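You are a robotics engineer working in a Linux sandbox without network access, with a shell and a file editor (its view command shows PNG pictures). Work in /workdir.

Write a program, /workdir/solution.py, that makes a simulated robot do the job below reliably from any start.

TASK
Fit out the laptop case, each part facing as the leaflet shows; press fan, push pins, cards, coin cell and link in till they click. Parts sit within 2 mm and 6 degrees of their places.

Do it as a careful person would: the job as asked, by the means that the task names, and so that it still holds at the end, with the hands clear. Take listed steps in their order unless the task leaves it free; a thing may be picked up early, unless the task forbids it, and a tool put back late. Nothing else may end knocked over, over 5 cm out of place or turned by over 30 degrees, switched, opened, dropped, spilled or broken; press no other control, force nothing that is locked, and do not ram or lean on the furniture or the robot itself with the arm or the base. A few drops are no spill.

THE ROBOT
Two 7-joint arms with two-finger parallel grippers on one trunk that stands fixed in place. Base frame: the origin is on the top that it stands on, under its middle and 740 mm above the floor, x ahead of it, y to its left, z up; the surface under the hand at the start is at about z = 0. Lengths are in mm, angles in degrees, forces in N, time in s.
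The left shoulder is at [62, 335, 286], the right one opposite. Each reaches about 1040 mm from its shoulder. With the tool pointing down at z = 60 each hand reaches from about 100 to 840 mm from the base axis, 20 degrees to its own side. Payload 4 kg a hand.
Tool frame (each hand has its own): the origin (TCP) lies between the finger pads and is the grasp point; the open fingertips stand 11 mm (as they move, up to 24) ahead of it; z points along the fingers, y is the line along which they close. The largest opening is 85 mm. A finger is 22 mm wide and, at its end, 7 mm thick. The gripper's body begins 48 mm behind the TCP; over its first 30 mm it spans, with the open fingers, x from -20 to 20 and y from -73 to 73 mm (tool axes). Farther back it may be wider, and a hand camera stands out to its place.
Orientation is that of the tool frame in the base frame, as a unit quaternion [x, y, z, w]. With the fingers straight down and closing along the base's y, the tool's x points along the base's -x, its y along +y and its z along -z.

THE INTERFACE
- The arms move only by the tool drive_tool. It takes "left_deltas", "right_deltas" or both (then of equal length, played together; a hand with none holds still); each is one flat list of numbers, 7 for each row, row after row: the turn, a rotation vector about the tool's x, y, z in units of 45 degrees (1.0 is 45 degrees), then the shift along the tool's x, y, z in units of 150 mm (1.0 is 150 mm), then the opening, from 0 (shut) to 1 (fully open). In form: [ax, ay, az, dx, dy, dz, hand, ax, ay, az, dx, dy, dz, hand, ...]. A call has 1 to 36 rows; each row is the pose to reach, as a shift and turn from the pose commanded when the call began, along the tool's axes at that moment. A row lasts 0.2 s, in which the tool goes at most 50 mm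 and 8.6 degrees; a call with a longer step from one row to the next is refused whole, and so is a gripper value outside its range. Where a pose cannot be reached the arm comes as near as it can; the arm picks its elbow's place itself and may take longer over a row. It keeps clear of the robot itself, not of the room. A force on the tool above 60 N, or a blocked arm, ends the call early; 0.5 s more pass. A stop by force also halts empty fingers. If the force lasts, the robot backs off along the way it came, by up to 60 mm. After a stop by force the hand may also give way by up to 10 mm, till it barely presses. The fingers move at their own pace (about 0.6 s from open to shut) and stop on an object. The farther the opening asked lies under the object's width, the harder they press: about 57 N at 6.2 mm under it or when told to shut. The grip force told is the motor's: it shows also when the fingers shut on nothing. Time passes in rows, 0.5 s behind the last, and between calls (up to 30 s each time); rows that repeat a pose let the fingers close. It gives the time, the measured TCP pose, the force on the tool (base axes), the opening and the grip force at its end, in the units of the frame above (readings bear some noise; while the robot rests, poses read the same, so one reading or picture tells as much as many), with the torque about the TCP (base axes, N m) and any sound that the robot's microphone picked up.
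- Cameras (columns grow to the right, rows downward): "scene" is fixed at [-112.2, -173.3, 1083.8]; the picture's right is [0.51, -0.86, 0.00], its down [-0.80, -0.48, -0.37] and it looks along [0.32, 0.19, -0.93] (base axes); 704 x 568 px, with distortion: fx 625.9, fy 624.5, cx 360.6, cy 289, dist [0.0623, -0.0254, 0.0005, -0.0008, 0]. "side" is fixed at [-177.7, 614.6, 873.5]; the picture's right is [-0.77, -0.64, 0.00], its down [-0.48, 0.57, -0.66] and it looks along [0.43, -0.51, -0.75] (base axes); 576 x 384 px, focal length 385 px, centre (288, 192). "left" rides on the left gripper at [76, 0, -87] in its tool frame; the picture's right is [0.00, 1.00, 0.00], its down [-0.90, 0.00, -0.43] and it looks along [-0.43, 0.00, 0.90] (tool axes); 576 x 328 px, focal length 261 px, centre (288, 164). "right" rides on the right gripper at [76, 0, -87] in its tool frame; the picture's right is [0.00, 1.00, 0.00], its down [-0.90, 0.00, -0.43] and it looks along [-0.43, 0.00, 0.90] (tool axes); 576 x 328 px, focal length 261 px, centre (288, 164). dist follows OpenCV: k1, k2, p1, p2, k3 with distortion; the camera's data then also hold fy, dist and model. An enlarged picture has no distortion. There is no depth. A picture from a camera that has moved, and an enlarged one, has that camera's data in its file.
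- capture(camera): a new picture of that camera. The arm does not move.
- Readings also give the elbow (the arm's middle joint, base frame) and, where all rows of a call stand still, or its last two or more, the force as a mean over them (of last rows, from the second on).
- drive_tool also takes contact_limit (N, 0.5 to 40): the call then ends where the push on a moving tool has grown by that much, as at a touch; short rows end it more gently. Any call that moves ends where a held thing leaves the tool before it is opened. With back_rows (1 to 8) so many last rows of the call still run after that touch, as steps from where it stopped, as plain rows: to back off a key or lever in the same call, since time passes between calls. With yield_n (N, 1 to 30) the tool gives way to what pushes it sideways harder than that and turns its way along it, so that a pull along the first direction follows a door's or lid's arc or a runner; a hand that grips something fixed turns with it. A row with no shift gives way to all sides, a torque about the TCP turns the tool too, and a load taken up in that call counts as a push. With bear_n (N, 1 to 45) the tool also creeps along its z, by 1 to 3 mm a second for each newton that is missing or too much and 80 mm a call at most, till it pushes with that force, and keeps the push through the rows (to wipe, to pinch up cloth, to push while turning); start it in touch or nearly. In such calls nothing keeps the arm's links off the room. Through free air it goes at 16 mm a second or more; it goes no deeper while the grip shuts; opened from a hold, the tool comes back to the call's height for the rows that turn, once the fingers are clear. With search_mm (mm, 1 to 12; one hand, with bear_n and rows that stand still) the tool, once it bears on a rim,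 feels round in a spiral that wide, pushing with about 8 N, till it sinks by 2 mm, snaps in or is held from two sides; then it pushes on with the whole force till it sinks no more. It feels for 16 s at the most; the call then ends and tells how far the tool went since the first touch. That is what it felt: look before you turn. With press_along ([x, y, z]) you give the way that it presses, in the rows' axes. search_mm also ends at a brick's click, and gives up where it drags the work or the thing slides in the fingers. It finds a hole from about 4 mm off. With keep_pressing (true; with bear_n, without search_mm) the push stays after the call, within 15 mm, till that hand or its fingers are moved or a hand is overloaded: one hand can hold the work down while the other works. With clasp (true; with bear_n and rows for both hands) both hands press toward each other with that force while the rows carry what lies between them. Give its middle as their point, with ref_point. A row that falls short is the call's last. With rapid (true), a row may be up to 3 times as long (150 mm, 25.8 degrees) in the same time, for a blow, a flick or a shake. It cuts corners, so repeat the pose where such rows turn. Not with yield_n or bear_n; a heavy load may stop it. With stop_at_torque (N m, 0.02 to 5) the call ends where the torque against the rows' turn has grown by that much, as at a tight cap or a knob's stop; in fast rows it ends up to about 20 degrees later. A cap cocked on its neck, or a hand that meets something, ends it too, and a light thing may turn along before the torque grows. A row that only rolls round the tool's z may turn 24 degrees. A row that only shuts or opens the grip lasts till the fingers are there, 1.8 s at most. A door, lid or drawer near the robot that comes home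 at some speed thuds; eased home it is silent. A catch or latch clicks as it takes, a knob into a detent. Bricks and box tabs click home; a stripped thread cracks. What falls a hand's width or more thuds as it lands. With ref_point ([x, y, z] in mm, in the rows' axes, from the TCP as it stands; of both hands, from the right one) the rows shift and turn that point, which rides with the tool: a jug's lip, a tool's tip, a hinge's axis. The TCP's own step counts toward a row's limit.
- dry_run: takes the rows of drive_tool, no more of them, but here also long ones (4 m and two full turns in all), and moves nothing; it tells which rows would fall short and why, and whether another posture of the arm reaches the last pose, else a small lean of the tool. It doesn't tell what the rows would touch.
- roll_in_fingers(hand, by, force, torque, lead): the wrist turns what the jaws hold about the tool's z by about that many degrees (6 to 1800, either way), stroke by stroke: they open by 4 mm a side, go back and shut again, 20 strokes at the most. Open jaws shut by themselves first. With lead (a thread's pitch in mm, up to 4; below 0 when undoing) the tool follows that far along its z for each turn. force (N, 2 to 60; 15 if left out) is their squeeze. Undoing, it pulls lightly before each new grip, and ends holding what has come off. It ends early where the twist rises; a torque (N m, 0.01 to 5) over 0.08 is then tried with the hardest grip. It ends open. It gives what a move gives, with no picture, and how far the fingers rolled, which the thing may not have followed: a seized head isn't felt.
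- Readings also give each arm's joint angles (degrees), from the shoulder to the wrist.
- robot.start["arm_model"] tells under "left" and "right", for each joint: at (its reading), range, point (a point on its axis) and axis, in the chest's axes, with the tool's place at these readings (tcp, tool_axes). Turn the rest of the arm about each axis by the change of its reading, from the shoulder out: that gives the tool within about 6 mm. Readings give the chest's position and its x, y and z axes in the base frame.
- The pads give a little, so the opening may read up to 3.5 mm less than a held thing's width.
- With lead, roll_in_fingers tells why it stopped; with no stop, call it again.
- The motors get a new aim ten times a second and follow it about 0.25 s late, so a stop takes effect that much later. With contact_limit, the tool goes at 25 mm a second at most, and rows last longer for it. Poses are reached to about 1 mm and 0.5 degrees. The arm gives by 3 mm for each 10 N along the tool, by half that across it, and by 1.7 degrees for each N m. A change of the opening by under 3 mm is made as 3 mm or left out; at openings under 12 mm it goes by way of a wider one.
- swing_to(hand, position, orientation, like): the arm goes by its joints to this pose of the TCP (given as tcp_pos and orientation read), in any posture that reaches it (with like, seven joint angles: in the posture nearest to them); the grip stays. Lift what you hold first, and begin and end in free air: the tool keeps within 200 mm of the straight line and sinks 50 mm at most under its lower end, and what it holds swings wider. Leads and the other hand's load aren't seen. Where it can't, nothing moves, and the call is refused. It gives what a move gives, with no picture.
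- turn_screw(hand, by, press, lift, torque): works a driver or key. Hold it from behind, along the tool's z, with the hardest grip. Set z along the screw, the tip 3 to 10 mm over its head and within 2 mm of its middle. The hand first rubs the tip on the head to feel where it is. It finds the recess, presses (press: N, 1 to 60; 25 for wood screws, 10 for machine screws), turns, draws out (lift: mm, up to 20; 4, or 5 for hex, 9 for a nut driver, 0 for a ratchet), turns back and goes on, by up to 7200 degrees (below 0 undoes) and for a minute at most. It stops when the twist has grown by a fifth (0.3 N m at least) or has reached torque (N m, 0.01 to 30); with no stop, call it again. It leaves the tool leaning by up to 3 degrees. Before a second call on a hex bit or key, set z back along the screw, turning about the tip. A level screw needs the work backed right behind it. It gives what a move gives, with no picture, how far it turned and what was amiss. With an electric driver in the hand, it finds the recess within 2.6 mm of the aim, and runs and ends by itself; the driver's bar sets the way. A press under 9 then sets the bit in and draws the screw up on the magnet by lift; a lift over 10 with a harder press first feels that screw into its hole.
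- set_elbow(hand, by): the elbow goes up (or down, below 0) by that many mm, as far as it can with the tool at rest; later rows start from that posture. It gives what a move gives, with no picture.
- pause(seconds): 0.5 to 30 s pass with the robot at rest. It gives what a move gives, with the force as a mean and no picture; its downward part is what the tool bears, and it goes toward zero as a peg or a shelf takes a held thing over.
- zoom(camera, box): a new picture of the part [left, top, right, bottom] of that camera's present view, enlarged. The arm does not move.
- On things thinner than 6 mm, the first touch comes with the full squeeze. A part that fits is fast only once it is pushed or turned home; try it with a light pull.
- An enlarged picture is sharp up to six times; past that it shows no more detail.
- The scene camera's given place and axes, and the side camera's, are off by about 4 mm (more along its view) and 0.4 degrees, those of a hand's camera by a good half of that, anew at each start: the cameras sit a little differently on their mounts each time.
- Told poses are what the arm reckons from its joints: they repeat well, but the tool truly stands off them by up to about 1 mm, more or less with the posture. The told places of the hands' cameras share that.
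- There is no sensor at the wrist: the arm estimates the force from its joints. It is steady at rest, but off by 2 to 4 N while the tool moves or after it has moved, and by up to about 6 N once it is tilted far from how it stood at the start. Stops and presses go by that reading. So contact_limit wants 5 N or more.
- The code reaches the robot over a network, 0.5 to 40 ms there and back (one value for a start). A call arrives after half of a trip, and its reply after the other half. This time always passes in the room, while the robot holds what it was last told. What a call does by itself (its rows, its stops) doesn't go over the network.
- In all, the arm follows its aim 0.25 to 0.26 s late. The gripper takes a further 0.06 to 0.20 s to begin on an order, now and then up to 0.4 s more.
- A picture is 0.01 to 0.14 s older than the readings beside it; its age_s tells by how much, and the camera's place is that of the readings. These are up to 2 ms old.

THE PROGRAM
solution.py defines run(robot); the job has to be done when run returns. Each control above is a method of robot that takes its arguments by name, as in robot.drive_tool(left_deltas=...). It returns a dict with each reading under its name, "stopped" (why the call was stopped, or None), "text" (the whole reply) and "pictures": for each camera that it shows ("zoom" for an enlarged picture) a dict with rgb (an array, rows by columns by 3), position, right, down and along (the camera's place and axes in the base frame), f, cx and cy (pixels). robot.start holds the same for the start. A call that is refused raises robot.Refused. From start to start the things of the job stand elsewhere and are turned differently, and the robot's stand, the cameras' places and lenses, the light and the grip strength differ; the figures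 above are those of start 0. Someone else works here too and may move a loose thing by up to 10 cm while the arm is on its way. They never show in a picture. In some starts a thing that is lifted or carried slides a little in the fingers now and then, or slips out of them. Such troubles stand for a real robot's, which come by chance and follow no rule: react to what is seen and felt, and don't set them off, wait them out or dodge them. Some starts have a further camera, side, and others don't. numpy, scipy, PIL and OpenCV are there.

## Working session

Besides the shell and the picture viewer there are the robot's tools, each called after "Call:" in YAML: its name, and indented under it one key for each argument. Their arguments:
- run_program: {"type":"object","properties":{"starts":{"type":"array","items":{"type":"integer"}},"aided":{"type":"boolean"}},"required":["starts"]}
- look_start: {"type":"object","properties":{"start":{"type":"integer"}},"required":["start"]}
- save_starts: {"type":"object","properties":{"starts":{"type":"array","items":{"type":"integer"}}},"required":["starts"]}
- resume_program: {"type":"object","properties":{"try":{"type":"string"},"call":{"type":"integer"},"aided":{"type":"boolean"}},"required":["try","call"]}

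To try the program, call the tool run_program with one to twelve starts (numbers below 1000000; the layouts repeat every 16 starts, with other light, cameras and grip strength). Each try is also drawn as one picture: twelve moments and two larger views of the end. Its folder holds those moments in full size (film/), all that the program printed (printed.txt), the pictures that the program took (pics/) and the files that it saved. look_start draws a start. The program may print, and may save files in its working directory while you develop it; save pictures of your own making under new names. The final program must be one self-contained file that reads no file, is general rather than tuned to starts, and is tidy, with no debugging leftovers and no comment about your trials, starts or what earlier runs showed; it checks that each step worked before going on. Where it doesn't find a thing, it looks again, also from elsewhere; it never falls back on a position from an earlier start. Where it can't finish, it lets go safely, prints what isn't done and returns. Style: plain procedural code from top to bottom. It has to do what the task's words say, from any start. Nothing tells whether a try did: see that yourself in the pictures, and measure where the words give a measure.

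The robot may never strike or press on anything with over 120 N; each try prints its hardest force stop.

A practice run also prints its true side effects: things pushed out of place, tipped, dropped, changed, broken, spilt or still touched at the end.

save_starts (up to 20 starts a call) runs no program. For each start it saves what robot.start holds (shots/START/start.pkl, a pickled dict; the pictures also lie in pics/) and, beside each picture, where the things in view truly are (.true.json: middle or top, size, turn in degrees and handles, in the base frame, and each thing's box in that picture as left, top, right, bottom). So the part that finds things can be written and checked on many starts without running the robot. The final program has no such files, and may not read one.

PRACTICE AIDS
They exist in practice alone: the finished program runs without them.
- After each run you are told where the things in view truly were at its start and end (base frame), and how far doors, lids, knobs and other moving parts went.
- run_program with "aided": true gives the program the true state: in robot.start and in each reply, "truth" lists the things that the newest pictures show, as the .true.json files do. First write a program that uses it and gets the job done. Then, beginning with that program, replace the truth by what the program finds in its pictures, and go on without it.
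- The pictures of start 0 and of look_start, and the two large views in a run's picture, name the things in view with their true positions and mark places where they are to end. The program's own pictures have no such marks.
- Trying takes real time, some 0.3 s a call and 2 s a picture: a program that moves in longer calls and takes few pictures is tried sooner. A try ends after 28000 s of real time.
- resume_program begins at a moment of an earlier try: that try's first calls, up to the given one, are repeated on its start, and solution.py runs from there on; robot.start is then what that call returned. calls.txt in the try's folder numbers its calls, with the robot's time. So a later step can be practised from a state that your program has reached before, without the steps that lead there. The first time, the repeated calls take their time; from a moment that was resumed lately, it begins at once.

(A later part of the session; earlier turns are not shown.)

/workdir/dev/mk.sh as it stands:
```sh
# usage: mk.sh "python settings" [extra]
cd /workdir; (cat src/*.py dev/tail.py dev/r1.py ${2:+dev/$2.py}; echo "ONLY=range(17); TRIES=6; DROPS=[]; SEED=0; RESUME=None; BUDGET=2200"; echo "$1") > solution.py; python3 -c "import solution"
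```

```bash
cd /workdir; cat src/h_job.py; cat dev/tail.py dev/r1.py dev/pl.sh dev/q.sh
```

```text
# ---------------------------------------------------------------- handling the parts

PROUD = 1.3
SQUEEZE = dict(port=4.2, pin=6.0)


def offsets(k, T):
    """How far a part at this pose in the case's frame is from its seat: sideways, upward and in its lean."""
    name, points = STEPS[k][0], SHAPES[STEPS[k][0]]['points']
    moves = apply(T, points) - apply(home(k), points)
    sideways = norm(moves.mean(0)[:2]) if name in ('pin', 'coin') else norm(moves[:, :2], axis=1).max()
    return sideways, moves[:, 2].mean(), lean(T @ inv(home(k)))


def in_seat(k, T):
    """Whether a part at this pose in the case's frame needs no more than a push."""
    sideways, high, slant = offsets(k, T)
    return high < 4 and (sideways < 2.5 and slant < 18 if STEPS[k][0] == 'pin' else sideways < 1.8 and slant < 10)


def above(point):
    """A hand and a pose from which two close pictures of a point can be taken."""
    for tilt, yaw, hand in product(TILTS, range(0, 360, 45), SIDE):
        pose = shift(*point) @ pointing(yaw, tilt) @ shift(0, 0, -24)
        if workable(hand, pose, 50):
            return hand, pose
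    return None


def choose(k):
    """Finds a part for this step and looks at it until there is a plan that has been seen from close by.
    What lies in the case is taken first. There is no plan for a part that lies in its seat already."""
    name = STEPS[k][0]
    for _ in range(12):
        things = [thing for thing in S['things'] if thing['name'] == name and thing['score'] > 0.8 * all_known(name)]
        things.sort(key=lambda thing: -thing['score'] - (thing['score'] > 0.4) * within_case(thing['T']))
        if not things:
            seek(name, survey(40), S['bench'], True)
            continue
        thing = things[0]
        if thing['looks'] and in_seat(k, inv(S['case']) @ thing['T']):
            return thing, None
        plan = plan_for(k, thing)
        if plan:
            hand, pose = plan['hand'], thing['T'] @ plan['grip']
            if looked_from(thing, hand, pose) and reachable(hand, (aim(hand), pose), plan['width']):
                return thing, plan
            examine(thing, hand, pose, plan['width'])
        elif len(thing['looks']) < 2 and above(thing['T'][:3, 3]):
            examine(thing, *above(thing['T'][:3, 3]), 40)
        else:
            forget(thing)
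            S['doubted'].append((name, thing['T'][:2, 3]))
    raise Failed(f'no {name} was found within reach')


def lower(hand, T):
    """Goes down to a pose unless something is touched first. Tells by how much it fell short."""
    before = force(hand)[2]
    for limit in (7, 8.5, 10):
        if not move(hand, T, step=2.5, contact_limit=limit) or force(hand)[2] - before > 3 or tool(hand)[2, 3] < T[2, 3] + 0.5:
            break
    return tool(hand)[2, 3] - T[2, 3]


def pick(thing, plan):
    """Takes a part up and notes how it is held. Where the fingers have little room, they go down till they touch;
    a grip that has failed before is taken deeper."""
    name, hand, width, pose = thing['name'], plan['hand'], plan['width'], thing['T'] @ plan['grip']
    thing['looks'] = []
    S['missed'].append(plan['kind'])
    if move(hand, raised(pose, 13), width + plan['spread'], step=15):
        raise Failed('stopped above the part')
    deeper = min(plan['rise'], 0.9) + 1.5 * (S['missed'].count(plan['kind']) > 1)
    if lower(hand, raised(pose, -deeper)) - deeper > max(plan['spare'] - plan['rise'], 1.2):
        raise Failed('the fingers met something')
    set_fingers(hand, width - SQUEEZE.get(name, 2.5 if plan['true'] else 4.5))
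    if not holding(hand) or abs(opening(hand) - width) > (2 if plan['true'] else 4):
        set_fingers(hand, width + plan['spread'])
        raise Failed('the grip did not take')
    G = plan['grip'].copy()
    G[:3, 3] += G[:3, :3] @ (gap(pose, tool(hand))[:3] * (1, 0, 1))
    forget(thing)
    S['load'] = dict(plan, name=name, grip=G, width=opening(hand), cost=0, source=thing['T'])
    if move(hand, raised(aim(hand), 16), step=6) or not holding(hand):
        raise Failed('the part was not lifted')
    S['missed'].pop()


def in_hand(name, G, view):
    """The tool's pose in the held part's frame, as the picture shows it."""
    across = np.abs(G[:3, 1]) > 0.7
    spread = (*np.where(across, 0.3, (1.0, 1.0, 0.5)), *np.where(across, 2.5, (0.7, 0.7, 8 if name == 'coin' else 0.7)))
    view, best = dict(view, blockers=view['blockers'][:1]), (0.0, None)
    for n, (a, x) in enumerate(product((0, 9, -9), (0, 3, -3, 6, -6, 10, -10))):
        start = view['tool'] @ shift(x, 0, 20) @ ry(a) @ shift(0, 0, -20) @ inv(G)
        T, shares = fit(SHAPES[name], start, [view], spread, 1.5)
        best = max(best, (shares[0] - 0.1 * (n > 0), T), key=lambda result: result[0])
        if best[0] > 0.72:
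            break
    if best[0] < 0.35:
        raise Failed('the part does not show in the hand')
    return inv(best[1]) @ view['tool']


def case_in(views):
    """Where the case stands as these pictures have it."""
    fits = [fit(SHAPES['case'], S['case'] @ shift(*start), views, (2, 2, 0.8, 0.1, 0.1, 0.3), 1.8, S['case'])
            for start in ((0, 0, 0), (1.5, 0, 0), (-1.5, 0, 0), (0, 1.5, 0), (0, -1.5, 0))]
    return max(fits, key=lambda result: result[1].sum())[0]


def let_go(spread):
    hand, width = S['load']['hand'], S['load']['width']
    S['load'] = None
    set_fingers(hand, width + spread)
    move(hand, raised(aim(hand), 14), step=5)


def hovering(T):
    """The pose over a seat from which the held part is lined up; a pin stays higher, so that its hole shows."""
    return raised(T, 16 if S['load']['name'] == 'pin' else 11)


def line_up(k, seat):
    """Brings the held part over its seat by the picture. Gives the tool's pose at the seat."""
    name, hand = S['load']['name'], S['load']['hand']
    shape = SHAPES[name]
    for _ in range(4):
        if not holding(hand):
            raise Failed('the part slipped out')
        view = look(hand, np.r_[apply(tool(hand) @ inv(S['load']['grip']), shape['points']), apply(S['case'] @ seat, shape['points'])], 28)
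        G = S['load']['grip'] = in_hand(name, S['load']['grip'], view)
        view['blockers'].append((shape, view['tool'] @ inv(G)))
        case = case_in([view])
        if name == 'pin':
            case = shift(*to_hole(apply(case, STEPS[k][1]), view)) @ case
        goal = case @ seat @ G
        d = gap(tool(hand), hovering(goal))
        if not reachable(hand, (aim(hand), goal), S['load']['width']):
            raise Failed('the part cannot be lined up')
        if move(hand, hovering(goal), step=8):
            raise Failed('stopped above the seat')
        if norm(d[:3]) < 3 and norm(d[3:]) < 1.5:
            break
    return goal


def ease_in(hand, T):
    """Goes down in small steps and feels at rest after each, since the arm feels little while a level tool moves.
    Tells by how much it fell short."""
    move(hand, raised(T, 6), step=3)
    before = force(hand)[2]
    for height in (4.4, 3.2, 2.1, 1, 0):
        if move(hand, raised(T, height)) or force(hand)[2] - before > 5:
            break
    return tool(hand)[2, 3] - T[2, 3]


def set_in(k, seat):
    """Carries the held part to its seat, lines it up and lets it in. Where a pin misses its hole, it is tried all round."""
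    load, pressed, is_pin = S['load'], STEPS[k][2], STEPS[k][0] == 'pin'
    hand = load['hand']
    travel(hand, hovering(S['case'] @ seat @ load['grip']), load_of(load['name'], load['grip']))
    for attempt, aside in enumerate([(0, 0), *circle(0, 0, 1.2, 6)] if is_pin else [(0, 0)] * 3):
        goal = shift(*aside, 0) @ line_up(k, seat)
        rise = max(headroom(seat @ load['grip'], load['width'] - 1, 0, in_case()), PROUD * pressed)
        if rise > 6:
            raise Failed('the part has slid too far in the fingers')
        if is_pin:
            deep_enough = ease_in(hand, raised(goal, PROUD + 0.2)) < 2.7
        else:
            deep_enough = lower(hand, raised(goal, rise + 0.2)) < 1.8 + 0.5 * attempt
        if deep_enough:
            return let_go(LET_GO)
        move(hand, hovering(goal), step=8)
    raise Failed('the part did not go into its seat')


def lay_down(rest):
    """Lays the held part on the mat."""
    name, hand, G, width = (S['load'][key] for key in ('name', 'hand', 'grip', 'width'))
    T = put_pose(name, rest, G, width)
    travel(hand, raised(T, 22), load_of(name, G))
    if not holding(hand):
        raise Failed('the part slipped out')
    lower(hand, T)
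    let_go(OPEN_BY + 2)
    note(name, rest, 1)


def press_pose(k, T):
    """A hand, and its pose in the case's frame, to press a part that lies at T in that frame: with the shut
    fingertips on its top, or for a pin with its head between them, so that they close the way it leans."""
    name, place, _ = STEPS[k]
    top, found = apply(home(k), SHAPES[name]['points'])[:, 2].max(), []
    width, depth, first = (11, 3.8, heading(T[:, 0]) + 90) if name == 'pin' else (0, 0, 0)
    for hand, turned, tilt in product(SIDE, range(0, 360, 30 if name == 'pin' else 45), (0,) if name == 'pin' else (0, 12, -12, 24, -24)):
        local = corner_at((place[0] - 11 * (tilt == 0), place[1], top - depth), 0, tilt, width)
        local = shift(*place) @ rz(first + turned) @ shift(*-np.array(place)) @ local
        pose = S['case'] @ local
        if workable(hand, pose, width) and headroom(local, width, OPEN_BY * (name == 'pin'), in_case()) < 0.5:
            askew = 4 * np.sin(np.radians(turned * (1 if name == 'pin' else 2))) ** 2
            found.append((stretch(hand, pose) + S['idle'][hand] + norm(gap(tool(hand), pose)[3:]) / 300 + askew + abs(tilt), hand, local))
    if not found:
        raise Failed('no hand reaches the part to press it')
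    return min(found, key=lambda way: way[0])[1:]


def check(k, hand, pose):
    """Looks at a seat. Gives the case's pose, and the part's pose in its frame or None if the part is not there."""
    name, seat = STEPS[k][0], S['case'] @ home(k)
    shape = SHAPES[name]
    views = two_views(hand, pose, apply(seat, shape['points']), 30)
    for view in views:
        view['blockers'].append((shape, seat))
    case = case_in(views)
    fits = [fit(shape, raised(case @ home(k), z), views, looseness(name, (2, 2, 2), 5), 1.5) for z in (0.6, 3)]
    T, shares = max(fits, key=lambda result: result[1].sum())
    score, T = right_way_round(name, likeness(name, T, views, shares), T, views)
    return case, inv(case) @ T if score > 0.45 else None


def push(hand, most):
    """Pushes down, harder step by step and easing off what pushes sideways, until there is a click."""
    start, eased = tool(hand)[:3, 3], aim(hand)
    for _ in range(14):
        load, slide = force(hand) - S['unloaded'], tool(hand)[:3, 3] - start
        if S['clicked'] or norm(load) > most - 2 or norm(slide[:2]) > 2.5 or slide[2] < -5:
            break
        step = np.r_[0.1 * load[:2] - 0.5 * slide[:2], -0.3 * np.clip(most - norm(load), 4, 8)]
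        if drive(hand, [shift(*step * part) @ aim(hand) for part in (0.5, 1, 1, 1)]):
            return
    move(hand, eased, step=4)


def press(name, hand, T, most):
    """Presses a part home. A pin is held by its head meanwhile, which sets it upright."""
    width = (11 + OPEN_BY) * (name == 'pin')
    move(hand, raised(T, 12), width)
    set_fingers(hand, width)
    S['unloaded'] = force(hand)
    lower(hand, raised(T, PROUD * (name == 'pin')))
    if name == 'pin':
        set_fingers(hand, 5)
    if name != 'pin' or holding(hand):
        push(hand, most)
    if name == 'pin':
        set_fingers(hand, width)
    move(hand, raised(T, 14), step=5)


def settle(k, T):
    """Makes sure that a part let in about at T is home, pressing it if it is to click. If it is not, it counts as loose again."""
    name, _, pressed = STEPS[k]
    hand, local = press_pose(k, T)
    for attempt in range(4):
        case, T = check(k, hand, S['case'] @ local)
        if T is None or not in_seat(k, T):
            break
        sideways, high, slant = offsets(k, T)
        if sideways < 1.5 and high < 1.5 and slant < 4 and (not pressed or attempt == 3):
            return
        if attempt < 3 and not (pressed and S['clicked']):
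            press(name, hand, case @ local, 54 if pressed else 8)
        if pressed and S['clicked']:
            return
    if not (pressed and S['clicked']):
        note(name, S['case'] @ (home(k) if T is None else T), 1)
        raise Failed('the part is not home')


def put_away(k):
    """Lifts the hands, and lays on the mat what is still held."""
    for hand in SIDE:
        if tool(hand)[2, 3] < 52:
            move(hand, raised(aim(hand), 16), step=8)
    if S['load'] and holding(S['load']['hand']):
        plan = staging_plan(k, [S['load']], tool(S['load']['hand'])[:3, 3])
        if plan is None:
            raise Failed('there is nowhere to lay the part down')
        lay_down(plan['rest'])


def recover(k):
    """Clears up after a try that went wrong: frees the hands and looks for a part that was lost."""
    put_away(k)
    load, S['load'] = S['load'], None
    if load:
        point = (tool(load['hand']) @ inv(load['grip']))[:3, 3]
        if norm(point[:2] - load['source'][:2, 3]) < 15:
            note(load['name'], load['source'], 2)
        else:
            search(load['name'], point)


def fit_part(k):
    """Does one of the leaflet's steps, by way of the mat if no one grip serves from where the part lies."""
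    for _ in range(4):
        thing, plan = choose(k)
        if plan is None:
            forget(thing)
            return settle(k, inv(S['case']) @ thing['T'])
        pick(thing, plan)
        if 'seat' in plan:
            set_in(k, plan['seat'])
            return settle(k, plan['seat'])
        lay_down(plan['rest'])
    raise Failed('no grip serves')


import pickle, traceback, time
np.set_printoptions(precision=2, suppress=True, linewidth=200)
LOG = []
def say(*a):
    print(f"[{S['now'].get('clock',0):.0f}]", *[np.round(x, 2) if isinstance(x, (float, np.floating, np.ndarray)) else x for x in a], file=open('log.txt', 'a'))
def pose6(T): return np.r_[T[:3, 3], rotvec(T[:3, :3])]
def wrap(name, after):
    f = globals()[name]
    def g(*a, **k):
        try: r = f(*a, **k)
        except Failed as e:
            name in ('pick','choose') or say(name, 'FAILED', e); raise
        after(r, *a, **k); return r
    globals()[name] = g
NP = [0]
def overlay(tag, view, items):
    im = np.clip(view['rgb'], 0, 255).astype(np.uint8).copy()
    for shape, T in items:
        p, a = seen_points(shape, T, view, 2500)
        if len(p) == 0: continue
        P = apply(T, p); n, off, w = find_edges(view, P, a @ T[:3, :3].T, 1.5)
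        for (u, v), f, ww in zip(project(view, P), off, w):
            im[int(round(v)), int(round(u))] = (0, 255, 0) if abs(f) < 1.2 and ww > .25 else (255, 0, 255)
    NP[0] += 1; cv2.putText(im, f'{NP[0]} {tag}', (4, 16), 0, .5, (255, 255, 0), 1)
    cv2.imwrite(f'o{NP[0]:03d}_{tag}.png', im[..., ::-1])
def slim(v): return dict({k: x for k, x in v.items() if k not in ('rgb', 'blockers')}, rgb=np.float16(v['rgb']),
                         blockers=[(next((n for n in SHAPES if SHAPES[n] is s), 'fingers'), T) for s, T in v['blockers']], opening=opening(v['hand']))
def keep(tag, views, **k): LOG.append(dict(tag=tag, views=[slim(v) for v in views], n=NP[0], white=dict(S['white']), **k))
def _locate(r, name, T, seen, views):
    for v in views: overlay('loc_' + name, v, [(SHAPES[name], r[1])])
    say('locate', NP[0], name, r[0], r[1][:3,3].round(1), 'yaw', round(heading(r[1][:,0])), 'lean', round(lean(r[1]),1), 'moved', round(norm((T-r[1])[:2,3])), true_of(name, r[1][:3,3]))
    keep('locate', views, name=name, T=T, r=r, seen=seen['T'])
wrap('locate', _locate)
def _inhand(r, name, G, view):
    T = view['tool'] @ inv(r); view=dict(view,blockers=view['blockers'][:1])
    overlay('hand_' + name, view, [(SHAPES[name], T)]); say('inhand', NP[0], name, gap(view['tool'] @ inv(G), T), fit(SHAPES[name], T, [view], [1e-3] * 6, .3)[1])
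    keep('inhand', [view], name=name, G=G, r=r)
wrap('in_hand', _inhand)
def _case(r, views):
    say('case', gap(S['case'], r), fit(SHAPES['case'], r, views, [1e-3] * 6, .3)[1]); overlay('case', views[-1], [(SHAPES['case'], r), views[-1]['blockers'][-1]])
    keep('case', views, r=r, case=S['case'])
wrap('case_in', _case)
wrap('lower', lambda r, hand, T: say('lower short', r, 'lat', (tool(hand) - T)[:2, 3], 'F', S['now'][hand + '_contact_force'], bool(S['now']['stopped'])))
wrap('choose', lambda r, k: say('PLAN', r[1]['hand'], 'tilt', round(180 - lean(r[0]['T'] @ r[1]['grip'])), 'cost', r[1]['cost'], r[1]['kind'], 'rise', r[1]['rise'], 'spread', r[1]['spread'], ('stage', r[1]['rest'][:2,3].round()) if 'rest' in r[1] else '') if r[1] else say('PLAN seated'))
wrap('pick', lambda r, thing, plan: say('picked', opening(plan['hand']), S['now'][plan['hand'] + '_gripper_force']))
LAST=[None]
wrap('two_views', lambda r,*a: LAST.__setitem__(0,r))
def _check(r,k,*a):
    T=r[0]@(home(k) if r[1] is None else r[1])
    for v in LAST[0]: overlay('chk', v, [(SHAPES[STEPS[k][0]], T)])
    say('CHECK', NP[0], None if r[1] is None else np.array(offsets(k,r[1])), fit(SHAPES[STEPS[k][0]], T, LAST[0], [1e-3] * 6, .3)[1], true_of(STEPS[k][0], T[:3,3])); keep('check',LAST[0],k=k,r=r)
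wrap('check',_check)
wrap('survey', lambda r,*a: keep('survey',r,case=S['case'],leaflet=S['leaflet'],bench=S['bench']))
def _changes(r,old,new):
    im=np.clip(new['rgb'],0,255).astype(np.uint8).copy(); e=cv2.morphologyEx(np.uint8(r),cv2.MORPH_GRADIENT,np.ones((2,2)))>0; im[e]=(255,0,255)
    NP[0]+=1; cv2.imwrite(f'o{NP[0]:03d}_chg.png', im[..., ::-1]); say('changes',NP[0],f'{r.mean():.3f}'); keep('chg',[old,new],case=S['case'],leaflet=S['leaflet'],bench=S['bench'],placed=dict(S['placed']))
wrap('changes',_changes)
wrap('ease_in',lambda r,hand,T: say('EASE short',r,(tool(hand)-T)[:2,3],force(hand)))
PR=[None]
def _drive(r,hand,poses,grip=None,**o):
    if PR[0] is not None and force(hand)[2]>5: PR[0].append(f"{force(hand).round().astype(int)}@{(tool(hand)[:3,3]-PR[1][:3,3]).round(1)}"+('SNAP' if 'snap' in S['now']['text'] else ''))
wrap('drive',_drive)
_press=press
def press(name,hand,T,most):
    PR[:]=[[],T]; _press(name,hand,T,most); say('press',hand,S['clicked'],*(PR[0] if len(PR[0])<5 else PR[0][:1]+PR[0][-3:])); PR[0]=None
_swing=swing
def swing(hand,T,q):
    try: _swing(hand,T,q)
    except Refusal: say('refused',hand,joints(hand),'->',q.round(),tool(hand)[:3,3].round(),T[:3,3].round(),'other',joints(OTHER[hand])); raise

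wrap('glide', lambda r, hand, q: say('GLIDE', hand, r, joints(hand), q))
wrap('calibrate', lambda r, hand: say('fix', hand, pose6(S['fix'][hand])))
wrap('seek', lambda r, name, *a: say('seek', name, *[f"{t['score']:.2f}({t['T'][0,3]:.0f},{t['T'][1,3]:.0f},{t['T'][2,3]:.0f})" for t in S['things'] if t['name'] == name]))
def _act(r, name, **a):
    extra = [l for l in r['text'].split('\n') if not l.startswith(('clock', 'left', 'right', 'chest', 'stops so', 'head pan')) and l.strip()]
    extra = [l for l in extra if not l.startswith('truth')]
    if name != 'zoom' and (extra and not a.get('contact_limit') or 'heard' in r['text']):
        h = a.get('hand', 'left' if 'left_deltas' in a else 'right')
        say(name, a.get('bear_n', ''), tool(h)[:3, 3], r[h + '_contact_force'], ' | '.join(extra)[:300])
wrap('act', _act)
def finish():
    pickle.dump(LOG, open('log.pkl', 'wb'))

TNAMES={'blue touchpad board':'touchpad','long battery pack':'battery','laptop speaker':'speaker','lid hinge':'hinge','copper heat sink':'sink','green port board':'port','cooling fan':'fan','push pin':'pin','green memory module':'memory','red storage card':'storage','coin cell':'coin','radio card':'radio','orange link connector':'link'}
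def true_of(name, p):
    tr = S['now'].get('truth') or []
    tr = tr.get('things', []) if isinstance(tr, dict) else tr
    c = [t for t in tr if TNAMES.get(t['name']) == name and 'centre' in t]
    if not c: return ''
    t = min(c, key=lambda t: norm(np.array(t['centre']) - p))
    return 'TRUE(%d,%d,%d yaw %d tilt %d z%s)' % (*t['centre'], t['yaw'], t['tilt'], [int(v) for v in t['foot_top_z']])
CALLS = [0]
def _count(r, name, **a):
    CALLS[0] += 1
    if r['clock'] > BUDGET: raise RuntimeError('out of time')
wrap('act', _count)
def pack(x):
    if isinstance(x, dict):
        for n in SHAPES:
            if x is SHAPES[n]: return '@' + n
        return {k: (np.uint8(np.clip(v + .5, 0, 255)) if k == 'rgb' else pack(v)) for k, v in x.items()}
    if isinstance(x, (list, tuple)): return type(x)(pack(v) for v in x)
    return x
def unpack(x):
    if isinstance(x, str) and x.startswith('@'): return SHAPES[x[1:]]
    if isinstance(x, dict): return {k: (np.float32(v) if k == 'rgb' else unpack(v)) for k, v in x.items()}
    if isinstance(x, (list, tuple)): return type(x)(unpack(v) for v in x)
    return x
def dump(tag):
    now = {k: v for k, v in S['now'].items() if k != 'pictures'}
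    pickle.dump((CALLS[0], pack({k: v for k, v in dict(S, now=now).items() if k != 'robot'})), open(f'state_{tag}.pkl', 'wb'))
    say('STATE', tag, 'call', CALLS[0])
def restore(robot, path):
    CALLS[0], state = pickle.load(open(path, 'rb'))
    S.clear(); S.update(unpack(state), robot=robot); S['now'] = {**S['now'], **robot.start}
    for t in S['things']: t.setdefault('looks', [])
_do_step, _set_in, _run, _set_up = do_step, set_in, run, set_up
DROPPED = set()
def set_in(k, seat):
    if k in DROPS and k not in DROPPED:
        DROPPED.add(k); load = S['load']; hand = load['hand']; rng = np.random.default_rng(k + SEED)
        B = S['case'] @ seat @ load['grip']
        for _ in range(30):
            f = rng.uniform(0.0, 0.9); T = B.copy(); T[:2, 3] += f * (tool(hand) - B)[:2, 3]; T[2, 3] = max(65, B[2, 3] + 25)
            if workable(hand, T, load['width'], load_of(load['name'], load['grip'])): break
        travel(hand, T, load_of(load['name'], load['grip'])); set_fingers(hand, load['width'] + 10)
        say('DROP at', (inv(S['case']) @ T @ inv(load['grip']))[:3, 3].round()); raise Failed('practice drop')
    return _set_in(k, seat)
def do_step(k, seated=False):
    if k not in ONLY: return True
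    if RESUME and k in S['placed'] and not seated: return True
    say('======', k, STEPS[k][0]); dump(f'{k}b' if seated else k); r = _do_step(k, seated)
    if not r: say('GAVE UP', k); tried(lambda: put_away(k), 2)
    return True
def tried(action, times):
    for _ in range(min(times, TRIES)):
        try: action(); return True
        except Failed as e: say('failed:', e)
    return False
def set_up():
    if not RESUME: _set_up(); say('case', pose6(S['case']), 'leaflet', gap(S['case'], S['leaflet']))
_wake = wake
def wake(robot):
    restore(robot, '/workdir/runs/' + RESUME + '.pkl') if RESUME else _wake(robot)
_sf=set_fingers
def set_fingers(hand,width):
    o=opening(hand); _sf(hand,width); S['lastgrip']=(round(width,1),opening(hand),S['now'][hand+'_gripper_force'],force(hand).round(1).tolist()) if width<o else S.get('lastgrip')
_pick=pick
def pick(thing,plan):
    try: _pick(thing,plan)
    except Failed as e: say('pick failed grip',plan['width'],S.get('lastgrip')); raise
wrap('to_hole', lambda r,*a: say('hole', r[:2]))
wrap('possible', lambda r,*a: r or say('failed impossible'))
wrap('astray', lambda r: say('astray', r))
def run(robot):
    try: _run(robot)
    except Exception: say(traceback.format_exc()); print(traceback.format_exc()[-500:])
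    finish()
#!/bin/bash
d=$(ls -d /workdir/runs/$1* | head -1); f=$d/log.txt; [ -f $f ] || f=$d/printed.txt
sed 's/stops so far: [0-9]*, the hardest at [0-9]* N//; s/head pan, tilt: \[[^]]*\]//; s/  */ /g; s/\[ /[/g' $f | grep -v "^\[[0-9]*\] \(swing_to\|drive_tool\) \[[^a-z]*\] *$" | grep -v "^\.\?$" | grep -v "^\[[0-9]*\] case \[[^a-z]*$" | grep -v STATE | cut -c1-${2:-190}
#!/bin/bash
# short log: only what is unusual
for d in /workdir/runs/$1*; do n=$(basename $d); echo "== $n $(tail -1 $d/log.txt | cut -c1-60)"
python3 - $d/log.txt <<'P'
import re,sys
step=''
for l in open(sys.argv[1]):
    l=re.sub(r' +',' ',re.sub(r'stops so far: \d+, the hardest at \d+ N','',l.strip())).replace('[ ','[')
    if '======' in l: step=l; continue
    show=any(w in l for w in ('failed','GAVE','Error','File','EASE','changes','DROP','stage','seated','thud','force')) and 'act FAILED' not in l
    m=re.search(r'lower short (\S+)',l); show|=bool(m) and float(m[1])>1.8
    m=re.search(r'locate \d+ \w+ (\S+)',l); show|=bool(m) and float(m[1])<0.62
    m=re.search(r'CHECK \d+ (None|\[(\S+) (\S+) (\S+?) ?\])',l); show|=bool(m) and (m[1]=='None' or float(m[2])>1.2 or float(m[3])>2.6 or float(m[4])>3.3)
    show|=' press ' in l and 'True' not in l or 'astray' in l and '[]' not in l
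    m=re.search(r'rise (\S+)',l); show|=bool(m) and float(m[1])>1
    if show:
        if step: print(step); step=''
        print('  ',l[:170])
P
done
```

```bash
cd /workdir; bash dev/mk.sh "TRIES=5; BUDGET=2600"; tail -3 solution.py
```

```text
    finish()
ONLY=range(17); TRIES=6; DROPS=[]; SEED=0; RESUME=None; BUDGET=2200
TRIES=5; BUDGET=2600
```

Call:
run_program:
  starts: [28,33,35,38,39,45]
  aided: true

```text
start 28: the program ran to its end; ended at 2602 s after 1173 calls; force stops 0; side effects: none; picture: runs/030_start28/film.png
truly, at the start (base frame, mm): blue touchpad board middle [401.0, -183.0, 15.0], turned -86.0 degrees; long battery pack middle [433.0, 430.0, 16.0], turned -90.0 degrees; laptop speaker middle [237.0, 522.0, 18.0], turned -90.0 degrees; lid hinge middle [265.0, 372.0, 18.0], turned -90.0 degrees; laptop speaker middle [237.0, 466.0, 18.0], turned -90.0 degrees; lid hinge middle [211.0, 372.0, 18.0], turned -90.0 degrees; copper heat sink middle [143.0, 599.0, 6.0], turned -17.0 degrees; green port board middle [388.0, -319.0, 17.0], turned -86.0 degrees; cooling fan middle [345.0, 354.0, 18.0], turned -90.0 degrees; push pin middle [439.0, -13.0, 6.0], turned -32.0 degrees; push pin middle [139.0, -32.0, 6.0], turned -9.0 degrees; green memory module middle [332.0, -180.0, 15.0], turned -86.0 degrees; green memory module middle [268.0, -185.0, 15.0], turned 94.0 degrees; red storage card middle [206.0, -195.0, 15.0], turned -86.0 degrees; coin cell middle [293.0, -340.0, 15.0], turned -86.0 degrees; radio card middle [289.0, -278.0, 15.0], turned -86.0 degrees
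truly, at the end (base frame, mm): blue touchpad board middle [401.0, -183.0, 15.0], turned -86.0 degrees; long battery pack middle [433.0, 430.0, 16.0], turned -90.0 degrees; laptop speaker middle [220.0, -34.0, 16.0], turned -90.0 degrees; lid hinge middle [377.0, 221.0, 16.0], turned -90.0 degrees; laptop speaker middle [219.0, 234.0, 16.0], turned -90.0 degrees; lid hinge middle [377.0, -22.0, 16.0], turned -90.0 degrees; copper heat sink middle [143.0, 599.0, 6.0], turned -17.0 degrees; green port board middle [349.0, -76.0, 15.0], turned -90.0 degrees; cooling fan middle [345.0, 354.0, 18.0], turned -90.0 degrees; push pin middle [439.0, -13.0, 6.0], turned -32.0 degrees; push pin middle [139.0, -32.0, 6.0], turned -9.0 degrees; green memory module middle [332.0, -180.0, 15.0], turned -86.0 degrees; green memory module middle [268.0, -185.0, 15.0], turned 94.0 degrees; red storage card middle [206.0, -195.0, 15.0], turned -86.0 degrees; coin cell middle [293.0, -340.0, 15.0], turned -86.0 degrees; radio card middle [289.0, -278.0, 15.0], turned -86.0 degrees
^^^^^^^^^^^^^^^^^^^^^^^^^^^^^^^^^^^^^^^^^^^^^^^^^^^^^^^^^^^^^^^^
        orientation=Rotation.from_matrix(pose[:3, :3]).as_quat().tolist())
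        ^^^^^^^^^^^^^^^^^^^^^^^^^^^^^^^^^^^^^^^^^^^^^^^^^^^^^^^^^^^^^^^^^^
  File "solution.py", line 1897, in g
    after(r, *a, **k); return r
    ~~~~~^^^^^^^^^^^^
  File "solution.py", line 1979, in _count
    if r['clock'] > BUDGET: raise RuntimeError('out of time')
                            ^^^^^^^^^^^^^^^^^^^^^^^^^^^^^^^^^
RuntimeError: out of time

start 33: the program ran to its end; ended at 1462 s after 792 calls; force stops 0; side effects: none; picture: runs/030_start33/film.png
truly, at the start (base frame, mm): blue touchpad board middle [432.0, -53.0, 15.0], turned -90.0 degrees; long battery pack middle [345.0, 567.0, 16.0], turned -78.0 degrees; laptop speaker middle [134.0, 616.0, 18.0], turned -78.0 degrees; lid hinge middle [192.0, 475.0, 18.0], turned -78.0 degrees; laptop speaker middle [146.0, 561.0, 18.0], turned -78.0 degrees; lid hinge middle [139.0, 464.0, 18.0], turned -78.0 degrees; copper heat sink middle [250.0, 592.0, 16.0], turned -78.0 degrees; green port board middle [408.0, -187.0, 17.0], turned -90.0 degrees; cooling fan middle [275.0, 474.0, 18.0], turned -78.0 degrees; push pin middle [437.0, -259.0, 6.0], turned 41.0 degrees; push pin middle [494.0, -294.0, 6.0], turned -26.0 degrees; green memory module middle [363.0, -44.0, 15.0], turned -90.0 degrees; green memory module middle [299.0, -44.0, 15.0], turned 90.0 degrees; red storage card middle [237.0, -49.0, 15.0], turned -90.0 degrees; coin cell middle [312.0, -200.0, 15.0], turned -90.0 degrees; radio card middle [312.0, -138.0, 15.0], turned -90.0 degrees
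truly, at the end (base frame, mm): blue touchpad board middle [219.0, 200.0, 13.0], turned -90.0 degrees; long battery pack middle [219.0, 194.0, 18.0], turned -90.0 degrees; laptop speaker middle [219.0, 334.0, 16.0], turned -90.0 degrees; lid hinge middle [377.0, 78.0, 16.0], turned -90.0 degrees; laptop speaker middle [219.0, 66.0, 16.0], turned -90.0 degrees; lid hinge middle [377.0, 322.0, 16.0], turned -90.0 degrees; copper heat sink middle [345.0, 296.0, 17.0], turned -90.0 degrees; green port board middle [313.0, 75.0, 17.0], turned -90.0 degrees; cooling fan middle [303.0, 324.0, 16.0], turned -90.0 degrees; push pin middle [322.0, 258.0, 21.0], turned -3.0 degrees; push pin middle [368.0, 258.0, 21.0], turned -159.0 degrees; green memory module middle [359.0, 182.0, 17.0], turned -90.0 degrees; green memory module middle [313.0, 182.0, 17.0], turned -90.0 degrees; red storage card middle [273.0, 192.0, 17.0], turned -90.0 degrees; coin cell middle [279.0, 262.0, 17.0], turned -89.0 degrees; radio card middle [324.0, 82.0, 19.0], turned -89.0 degrees
all parts are in

start 35: the program ran to its end; ended at 2601 s after 1202 calls; force stops 0; side effects: none; picture: runs/030_start35/film.png
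truly, at the start (base frame, mm): blue touchpad board middle [484.0, -294.0, 15.0], turned -87.0 degrees; long battery pack middle [456.0, 366.0, 16.0], turned -91.0 degrees; laptop speaker middle [261.0, 462.0, 18.0], turned -91.0 degrees; lid hinge middle [286.0, 311.0, 18.0], turned -91.0 degrees; laptop speaker middle [260.0, 406.0, 18.0], turned -91.0 degrees; lid hinge middle [232.0, 312.0, 18.0], turned -91.0 degrees; copper heat sink middle [30.0, 149.0, 6.0], turned 99.0 degrees; green port board middle [467.0, -429.0, 17.0], turned -87.0 degrees; cooling fan middle [367.0, 292.0, 18.0], turned -91.0 degrees; push pin middle [438.0, -189.0, 6.0], turned 107.0 degrees; green memory module middle [414.0, -290.0, 15.0], turned -87.0 degrees; green memory module middle [351.0, -293.0, 15.0], turned 93.0 degrees; red storage card middle [289.0, -301.0, 15.0], turned -87.0 degrees; radio card middle [369.0, -386.0, 15.0], turned -87.0 degrees; orange link connector middle [310.0, -419.0, 16.0], turned -87.0 degrees; leaflet middle [583.0, 1.0, 133.0], turned -90.0 degrees
truly, at the end (base frame, mm): blue touchpad board middle [219.0, 0.0, 13.0], turned -90.0 degrees; long battery pack middle [219.0, -6.0, 18.0], turned -90.0 degrees; laptop speaker middle [220.0, -134.0, 16.0], turned -90.0 degrees; lid hinge middle [377.0, -122.0, 16.0], turned -90.0 degrees; laptop speaker middle [220.0, 134.0, 16.0], turned -90.0 degrees; lid hinge middle [377.0, 122.0, 16.0], turned -90.0 degrees; copper heat sink middle [345.0, 96.0, 17.0], turned -90.0 degrees; green port board middle [314.0, -125.0, 17.0], turned -90.0 degrees; cooling fan middle [303.0, 124.0, 16.0], turned -90.0 degrees; push pin middle [368.0, 58.0, 21.0], turned 172.0 degrees; push pin middle [271.0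, -531.0, 6.0], turned -57.0 degrees; green memory module middle [313.0, -18.0, 17.0], turned -90.0 degrees; green memory module middle [359.0, -18.0, 17.0], turned -90.0 degrees; red storage card middle [273.0, -8.0, 17.0], turned -90.0 degrees; coin cell middle [279.0, 62.0, 17.0], turned -89.0 degrees; radio card middle [325.0, -118.0, 19.0], turned -90.0 degrees
^^^^^^^^^^^^^^^^^^^^^^^^^^^^^^^^^^^^^^^^^^^^^^^^^^^^^^^^^^^^^^^^
        orientation=Rotation.from_matrix(pose[:3, :3]).as_quat().tolist())
        ^^^^^^^^^^^^^^^^^^^^^^^^^^^^^^^^^^^^^^^^^^^^^^^^^^^^^^^^^^^^^^^^^^
  File "solution.py", line 1897, in g
    after(r, *a, **k); return r
    ~~~~~^^^^^^^^^^^^
  File "solution.py", line 1979, in _count
    if r['clock'] > BUDGET: raise RuntimeError('out of time')
                            ^^^^^^^^^^^^^^^^^^^^^^^^^^^^^^^^^
RuntimeError: out of time

start 38: the program ran to its end; ended at 2602 s after 1192 calls; force stops 0; side effects: none; picture: runs/030_start38/film.png
truly, at the start (base frame, mm): blue touchpad board middle [491.0, -192.0, 15.0], turned -91.0 degrees; long battery pack middle [415.0, 454.0, 16.0], turned -94.0 degrees; laptop speaker middle [226.0, 559.0, 18.0], turned -94.0 degrees; lid hinge middle [243.0, 407.0, 18.0], turned -94.0 degrees; laptop speaker middle [222.0, 503.0, 18.0], turned -94.0 degrees; lid hinge middle [189.0, 411.0, 18.0], turned -94.0 degrees; copper heat sink middle [330.0, 504.0, 16.0], turned -94.0 degrees; green port board middle [465.0, -326.0, 17.0], turned -91.0 degrees; cooling fan middle [322.0, 384.0, 18.0], turned -94.0 degrees; push pin middle [464.0, -415.0, 6.0], turned -111.0 degrees; push pin middle [231.0, -288.0, 12.0], turned -165.0 degrees; green memory module middle [422.0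, -183.0, 15.0], turned -91.0 degrees; green memory module middle [358.0, -182.0, 15.0], turned 89.0 degrees; red storage card middle [296.0, -186.0, 15.0], turned -91.0 degrees; coin cell middle [369.0, -338.0, 15.0], turned -91.0 degrees; radio card middle [370.0, -276.0, 15.0], turned -91.0 degrees
truly, at the end (base frame, mm): blue touchpad board middle [220.0, 101.0, 13.0], turned -90.0 degrees; long battery pack middle [219.0, 94.0, 19.0], turned -90.0 degrees; laptop speaker middle [220.0, -34.0, 16.0], turned -90.0 degrees; lid hinge middle [377.0, -21.0, 16.0], turned -90.0 degrees; laptop speaker middle [220.0, 234.0, 16.0], turned -90.0 degrees; lid hinge middle [377.0, 222.0, 16.0], turned -90.0 degrees; copper heat sink middle [346.0, 196.0, 17.0], turned -90.0 degrees; green port board middle [313.0, -25.0, 17.0], turned -90.0 degrees; cooling fan middle [304.0, 224.0, 16.0], turned -90.0 degrees; push pin middle [369.0, 158.0, 21.0], turned -179.0 degrees; push pin middle [231.0, -289.0, 12.0], turned -75.0 degrees; green memory module middle [359.0, 82.0, 17.0], turned -90.0 degrees; green memory module middle [313.0, 82.0, 17.0], turned -90.0 degrees; red storage card middle [273.0, 92.0, 17.0], turned -90.0 degrees; coin cell middle [280.0, 162.0, 17.0], turned -99.0 degrees; radio card middle [324.0, -17.0, 19.0], turned -89.0 degrees
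^^^^^^^^^^^^^^^^^^^^^^^^^^^^^^^^^^^^^^^^^^^^^^^^^^^^^^^^^^^^^^^^
        orientation=Rotation.from_matrix(pose[:3, :3]).as_quat().tolist())
        ^^^^^^^^^^^^^^^^^^^^^^^^^^^^^^^^^^^^^^^^^^^^^^^^^^^^^^^^^^^^^^^^^^
  File "solution.py", line 1897, in g
    after(r, *a, **k); return r
    ~~~~~^^^^^^^^^^^^
  File "solution.py", line 1979, in _count
    if r['clock'] > BUDGET: raise RuntimeError('out of time')
                            ^^^^^^^^^^^^^^^^^^^^^^^^^^^^^^^^^
RuntimeError: out of time

start 39: the program ran to its end; ended at 1501 s after 860 calls; force stops 0; side effects: none; picture: runs/030_start39/film.png
truly, at the start (base frame, mm): blue touchpad board middle [438.0, -171.0, 15.0], turned -92.0 degrees; long battery pack middle [391.0, 414.0, 16.0], turned -90.0 degrees; laptop speaker middle [195.0, 505.0, 18.0], turned -90.0 degrees; lid hinge middle [223.0, 355.0, 18.0], turned -90.0 degrees; laptop speaker middle [195.0, 449.0, 18.0], turned -90.0 degrees; lid hinge middle [169.0, 355.0, 18.0], turned -90.0 degrees; copper heat sink middle [129.0, 622.0, 6.0], turned -166.0 degrees; green port board middle [409.0, -304.0, 17.0], turned -92.0 degrees; cooling fan middle [303.0, 337.0, 18.0], turned -90.0 degrees; push pin middle [329.0, -414.0, 6.0], turned -141.0 degrees; push pin middle [119.0, -160.0, 6.0], turned -30.0 degrees; green memory module middle [369.0, -160.0, 15.0], turned -92.0 degrees; green memory module middle [305.0, -158.0, 15.0], turned 88.0 degrees; red storage card middle [243.0, -161.0, 15.0], turned -92.0 degrees; coin cell middle [313.0, -314.0, 15.0], turned -92.0 degrees; radio card middle [315.0, -252.0, 15.0], turned -92.0 degrees
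truly, at the end (base frame, mm): blue touchpad board middle [219.0, 100.0, 13.0], turned -90.0 degrees; long battery pack middle [219.0, 93.0, 18.0], turned -90.0 degrees; laptop speaker middle [219.0, 234.0, 16.0], turned -90.0 degrees; lid hinge middle [376.0, 222.0, 16.0], turned -91.0 degrees; laptop speaker middle [220.0, -34.0, 16.0], turned -90.0 degrees; lid hinge middle [377.0, -22.0, 16.0], turned -90.0 degrees; copper heat sink middle [345.0, 196.0, 17.0], turned -90.0 degrees; green port board middle [313.0, -25.0, 17.0], turned -90.0 degrees; cooling fan middle [303.0, 224.0, 16.0], turned -90.0 degrees; push pin middle [322.0, 158.0, 21.0], turned -45.0 degrees; push pin middle [368.0, 158.0, 21.0], turned -116.0 degrees; green memory module middle [313.0, 82.0, 17.0], turned -90.0 degrees; green memory module middle [359.0, 82.0, 17.0], turned -90.0 degrees; red storage card middle [273.0, 92.0, 17.0], turned -90.0 degrees; coin cell middle [279.0, 162.0, 17.0], turned -90.0 degrees; radio card middle [324.0, -18.0, 19.0], turned -90.0 degrees
all parts are in

start 45: the program ran to its end; ended at 1283 s after 715 calls; force stops 0; side effects: none; picture: runs/030_start45/film.png
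truly, at the start (base frame, mm): blue touchpad board middle [440.0, -468.0, 15.0], turned -90.0 degrees; long battery pack middle [337.0, 125.0, 16.0], turned -95.0 degrees; laptop speaker middle [150.0, 235.0, 18.0], turned -95.0 degrees; lid hinge middle [164.0, 83.0, 18.0], turned -95.0 degrees; laptop speaker middle [145.0, 179.0, 18.0], turned -95.0 degrees; lid hinge middle [110.0, 88.0, 18.0], turned -95.0 degrees; copper heat sink middle [253.0, 177.0, 16.0], turned -95.0 degrees; green port board middle [417.0, -602.0, 17.0], turned -90.0 degrees; cooling fan middle [242.0, 57.0, 18.0], turned -95.0 degrees; push pin middle [121.0, -580.0, 6.0], turned -86.0 degrees; push pin middle [439.0, -713.0, 6.0], turned -7.0 degrees; green memory module middle [371.0, -460.0, 15.0], turned -90.0 degrees; green memory module middle [307.0, -460.0, 15.0], turned 90.0 degrees; red storage card middle [245.0, -466.0, 15.0], turned -90.0 degrees; coin cell middle [321.0, -616.0, 15.0], turned -90.0 degrees; radio card middle [321.0, -554.0, 15.0], turned -90.0 degrees
truly, at the end (base frame, mm): blue touchpad board middle [219.0, -200.0, 13.0], turned -90.0 degrees; long battery pack middle [219.0, -207.0, 18.0], turned -90.0 degrees; laptop speaker middle [220.0, -334.0, 16.0], turned -90.0 degrees; lid hinge middle [377.0, -322.0, 16.0], turned -89.0 degrees; laptop speaker middle [219.0, -67.0, 16.0], turned -90.0 degrees; lid hinge middle [377.0, -78.0, 16.0], turned -90.0 degrees; copper heat sink middle [345.0, -105.0, 17.0], turned -90.0 degrees; green port board middle [313.0, -326.0, 17.0], turned -90.0 degrees; cooling fan middle [303.0, -76.0, 16.0], turned -90.0 degrees; push pin middle [368.0, -142.0, 21.0], turned 148.0 degrees; green memory module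 middle [359.0, -218.0, 17.0], turned -90.0 degrees; green memory module middle [313.0, -218.0, 17.0], turned -90.0 degrees; red storage card middle [273.0, -208.0, 17.0], turned -90.0 degrees; radio card middle [324.0, -319.0, 19.0], turned -90.0 degrees; orange link connector middle [293.0, -296.0, 20.0], turned -90.0 degrees
all parts are in
```

```bash
cd /workdir; bash dev/q.sh 030_start28 | cut -c1-170 | head -70
```

```text
== 030_start28 
[303] ====== 3 hinge
   [355] CHECK 32 [1.51 -0.58 6.65] [0.92 0.84] TRUE(377,-22,16 yaw -90 tilt 0 z[11, 20])
   [367] press left False [-2 -1 5]@[0.1 0.1 -1.5]
[371] ====== 4 port
   [406] failed: stopped on the way
   [420] changes 38 0.051
   [422] changes 39 0.107
   [425] changes 40 0.024
   [437] changes 41 0.105
   [453] changes 42 0.024
   [468] changes 43 0.044
   [479] changes 44 0.020
   [494] changes 45 0.088
   [497] changes 46 0.008
   [504] changes 47 0.023
   [891] failed: no port was found within reach
   [1604] failed: no port was found within reach
   [2466] failed: no port was found within reach
   File "solution.py", line 2040, in run
   File "solution.py", line 1873, in run
   File "solution.py", line 1863, in fit_out
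   File "solution.py", line 2016, in do_step
say('======', k, STEPS[k][0]); dump(f'{k}b' if seated else k); r = _do_step(k, seated)
   File "solution.py", line 1836, in do_step
   File "solution.py", line 2021, in tried
   File "solution.py", line 1829, in attempt
   File "solution.py", line 1796, in fit_part
   File "solution.py", line 1894, in g
   File "solution.py", line 1534, in choose
   File "solution.py", line 1894, in g
   File "solution.py", line 1306, in survey
   File "solution.py", line 1274, in overview
   File "solution.py", line 601, in travel
   File "solution.py", line 583, in cross
   File "solution.py", line 1952, in swing
   File "solution.py", line 484, in swing
   File "solution.py", line 1897, in g
   File "solution.py", line 1979, in _count
   if r['clock'] > BUDGET: raise RuntimeError('out of time')
   RuntimeError: out of time
```

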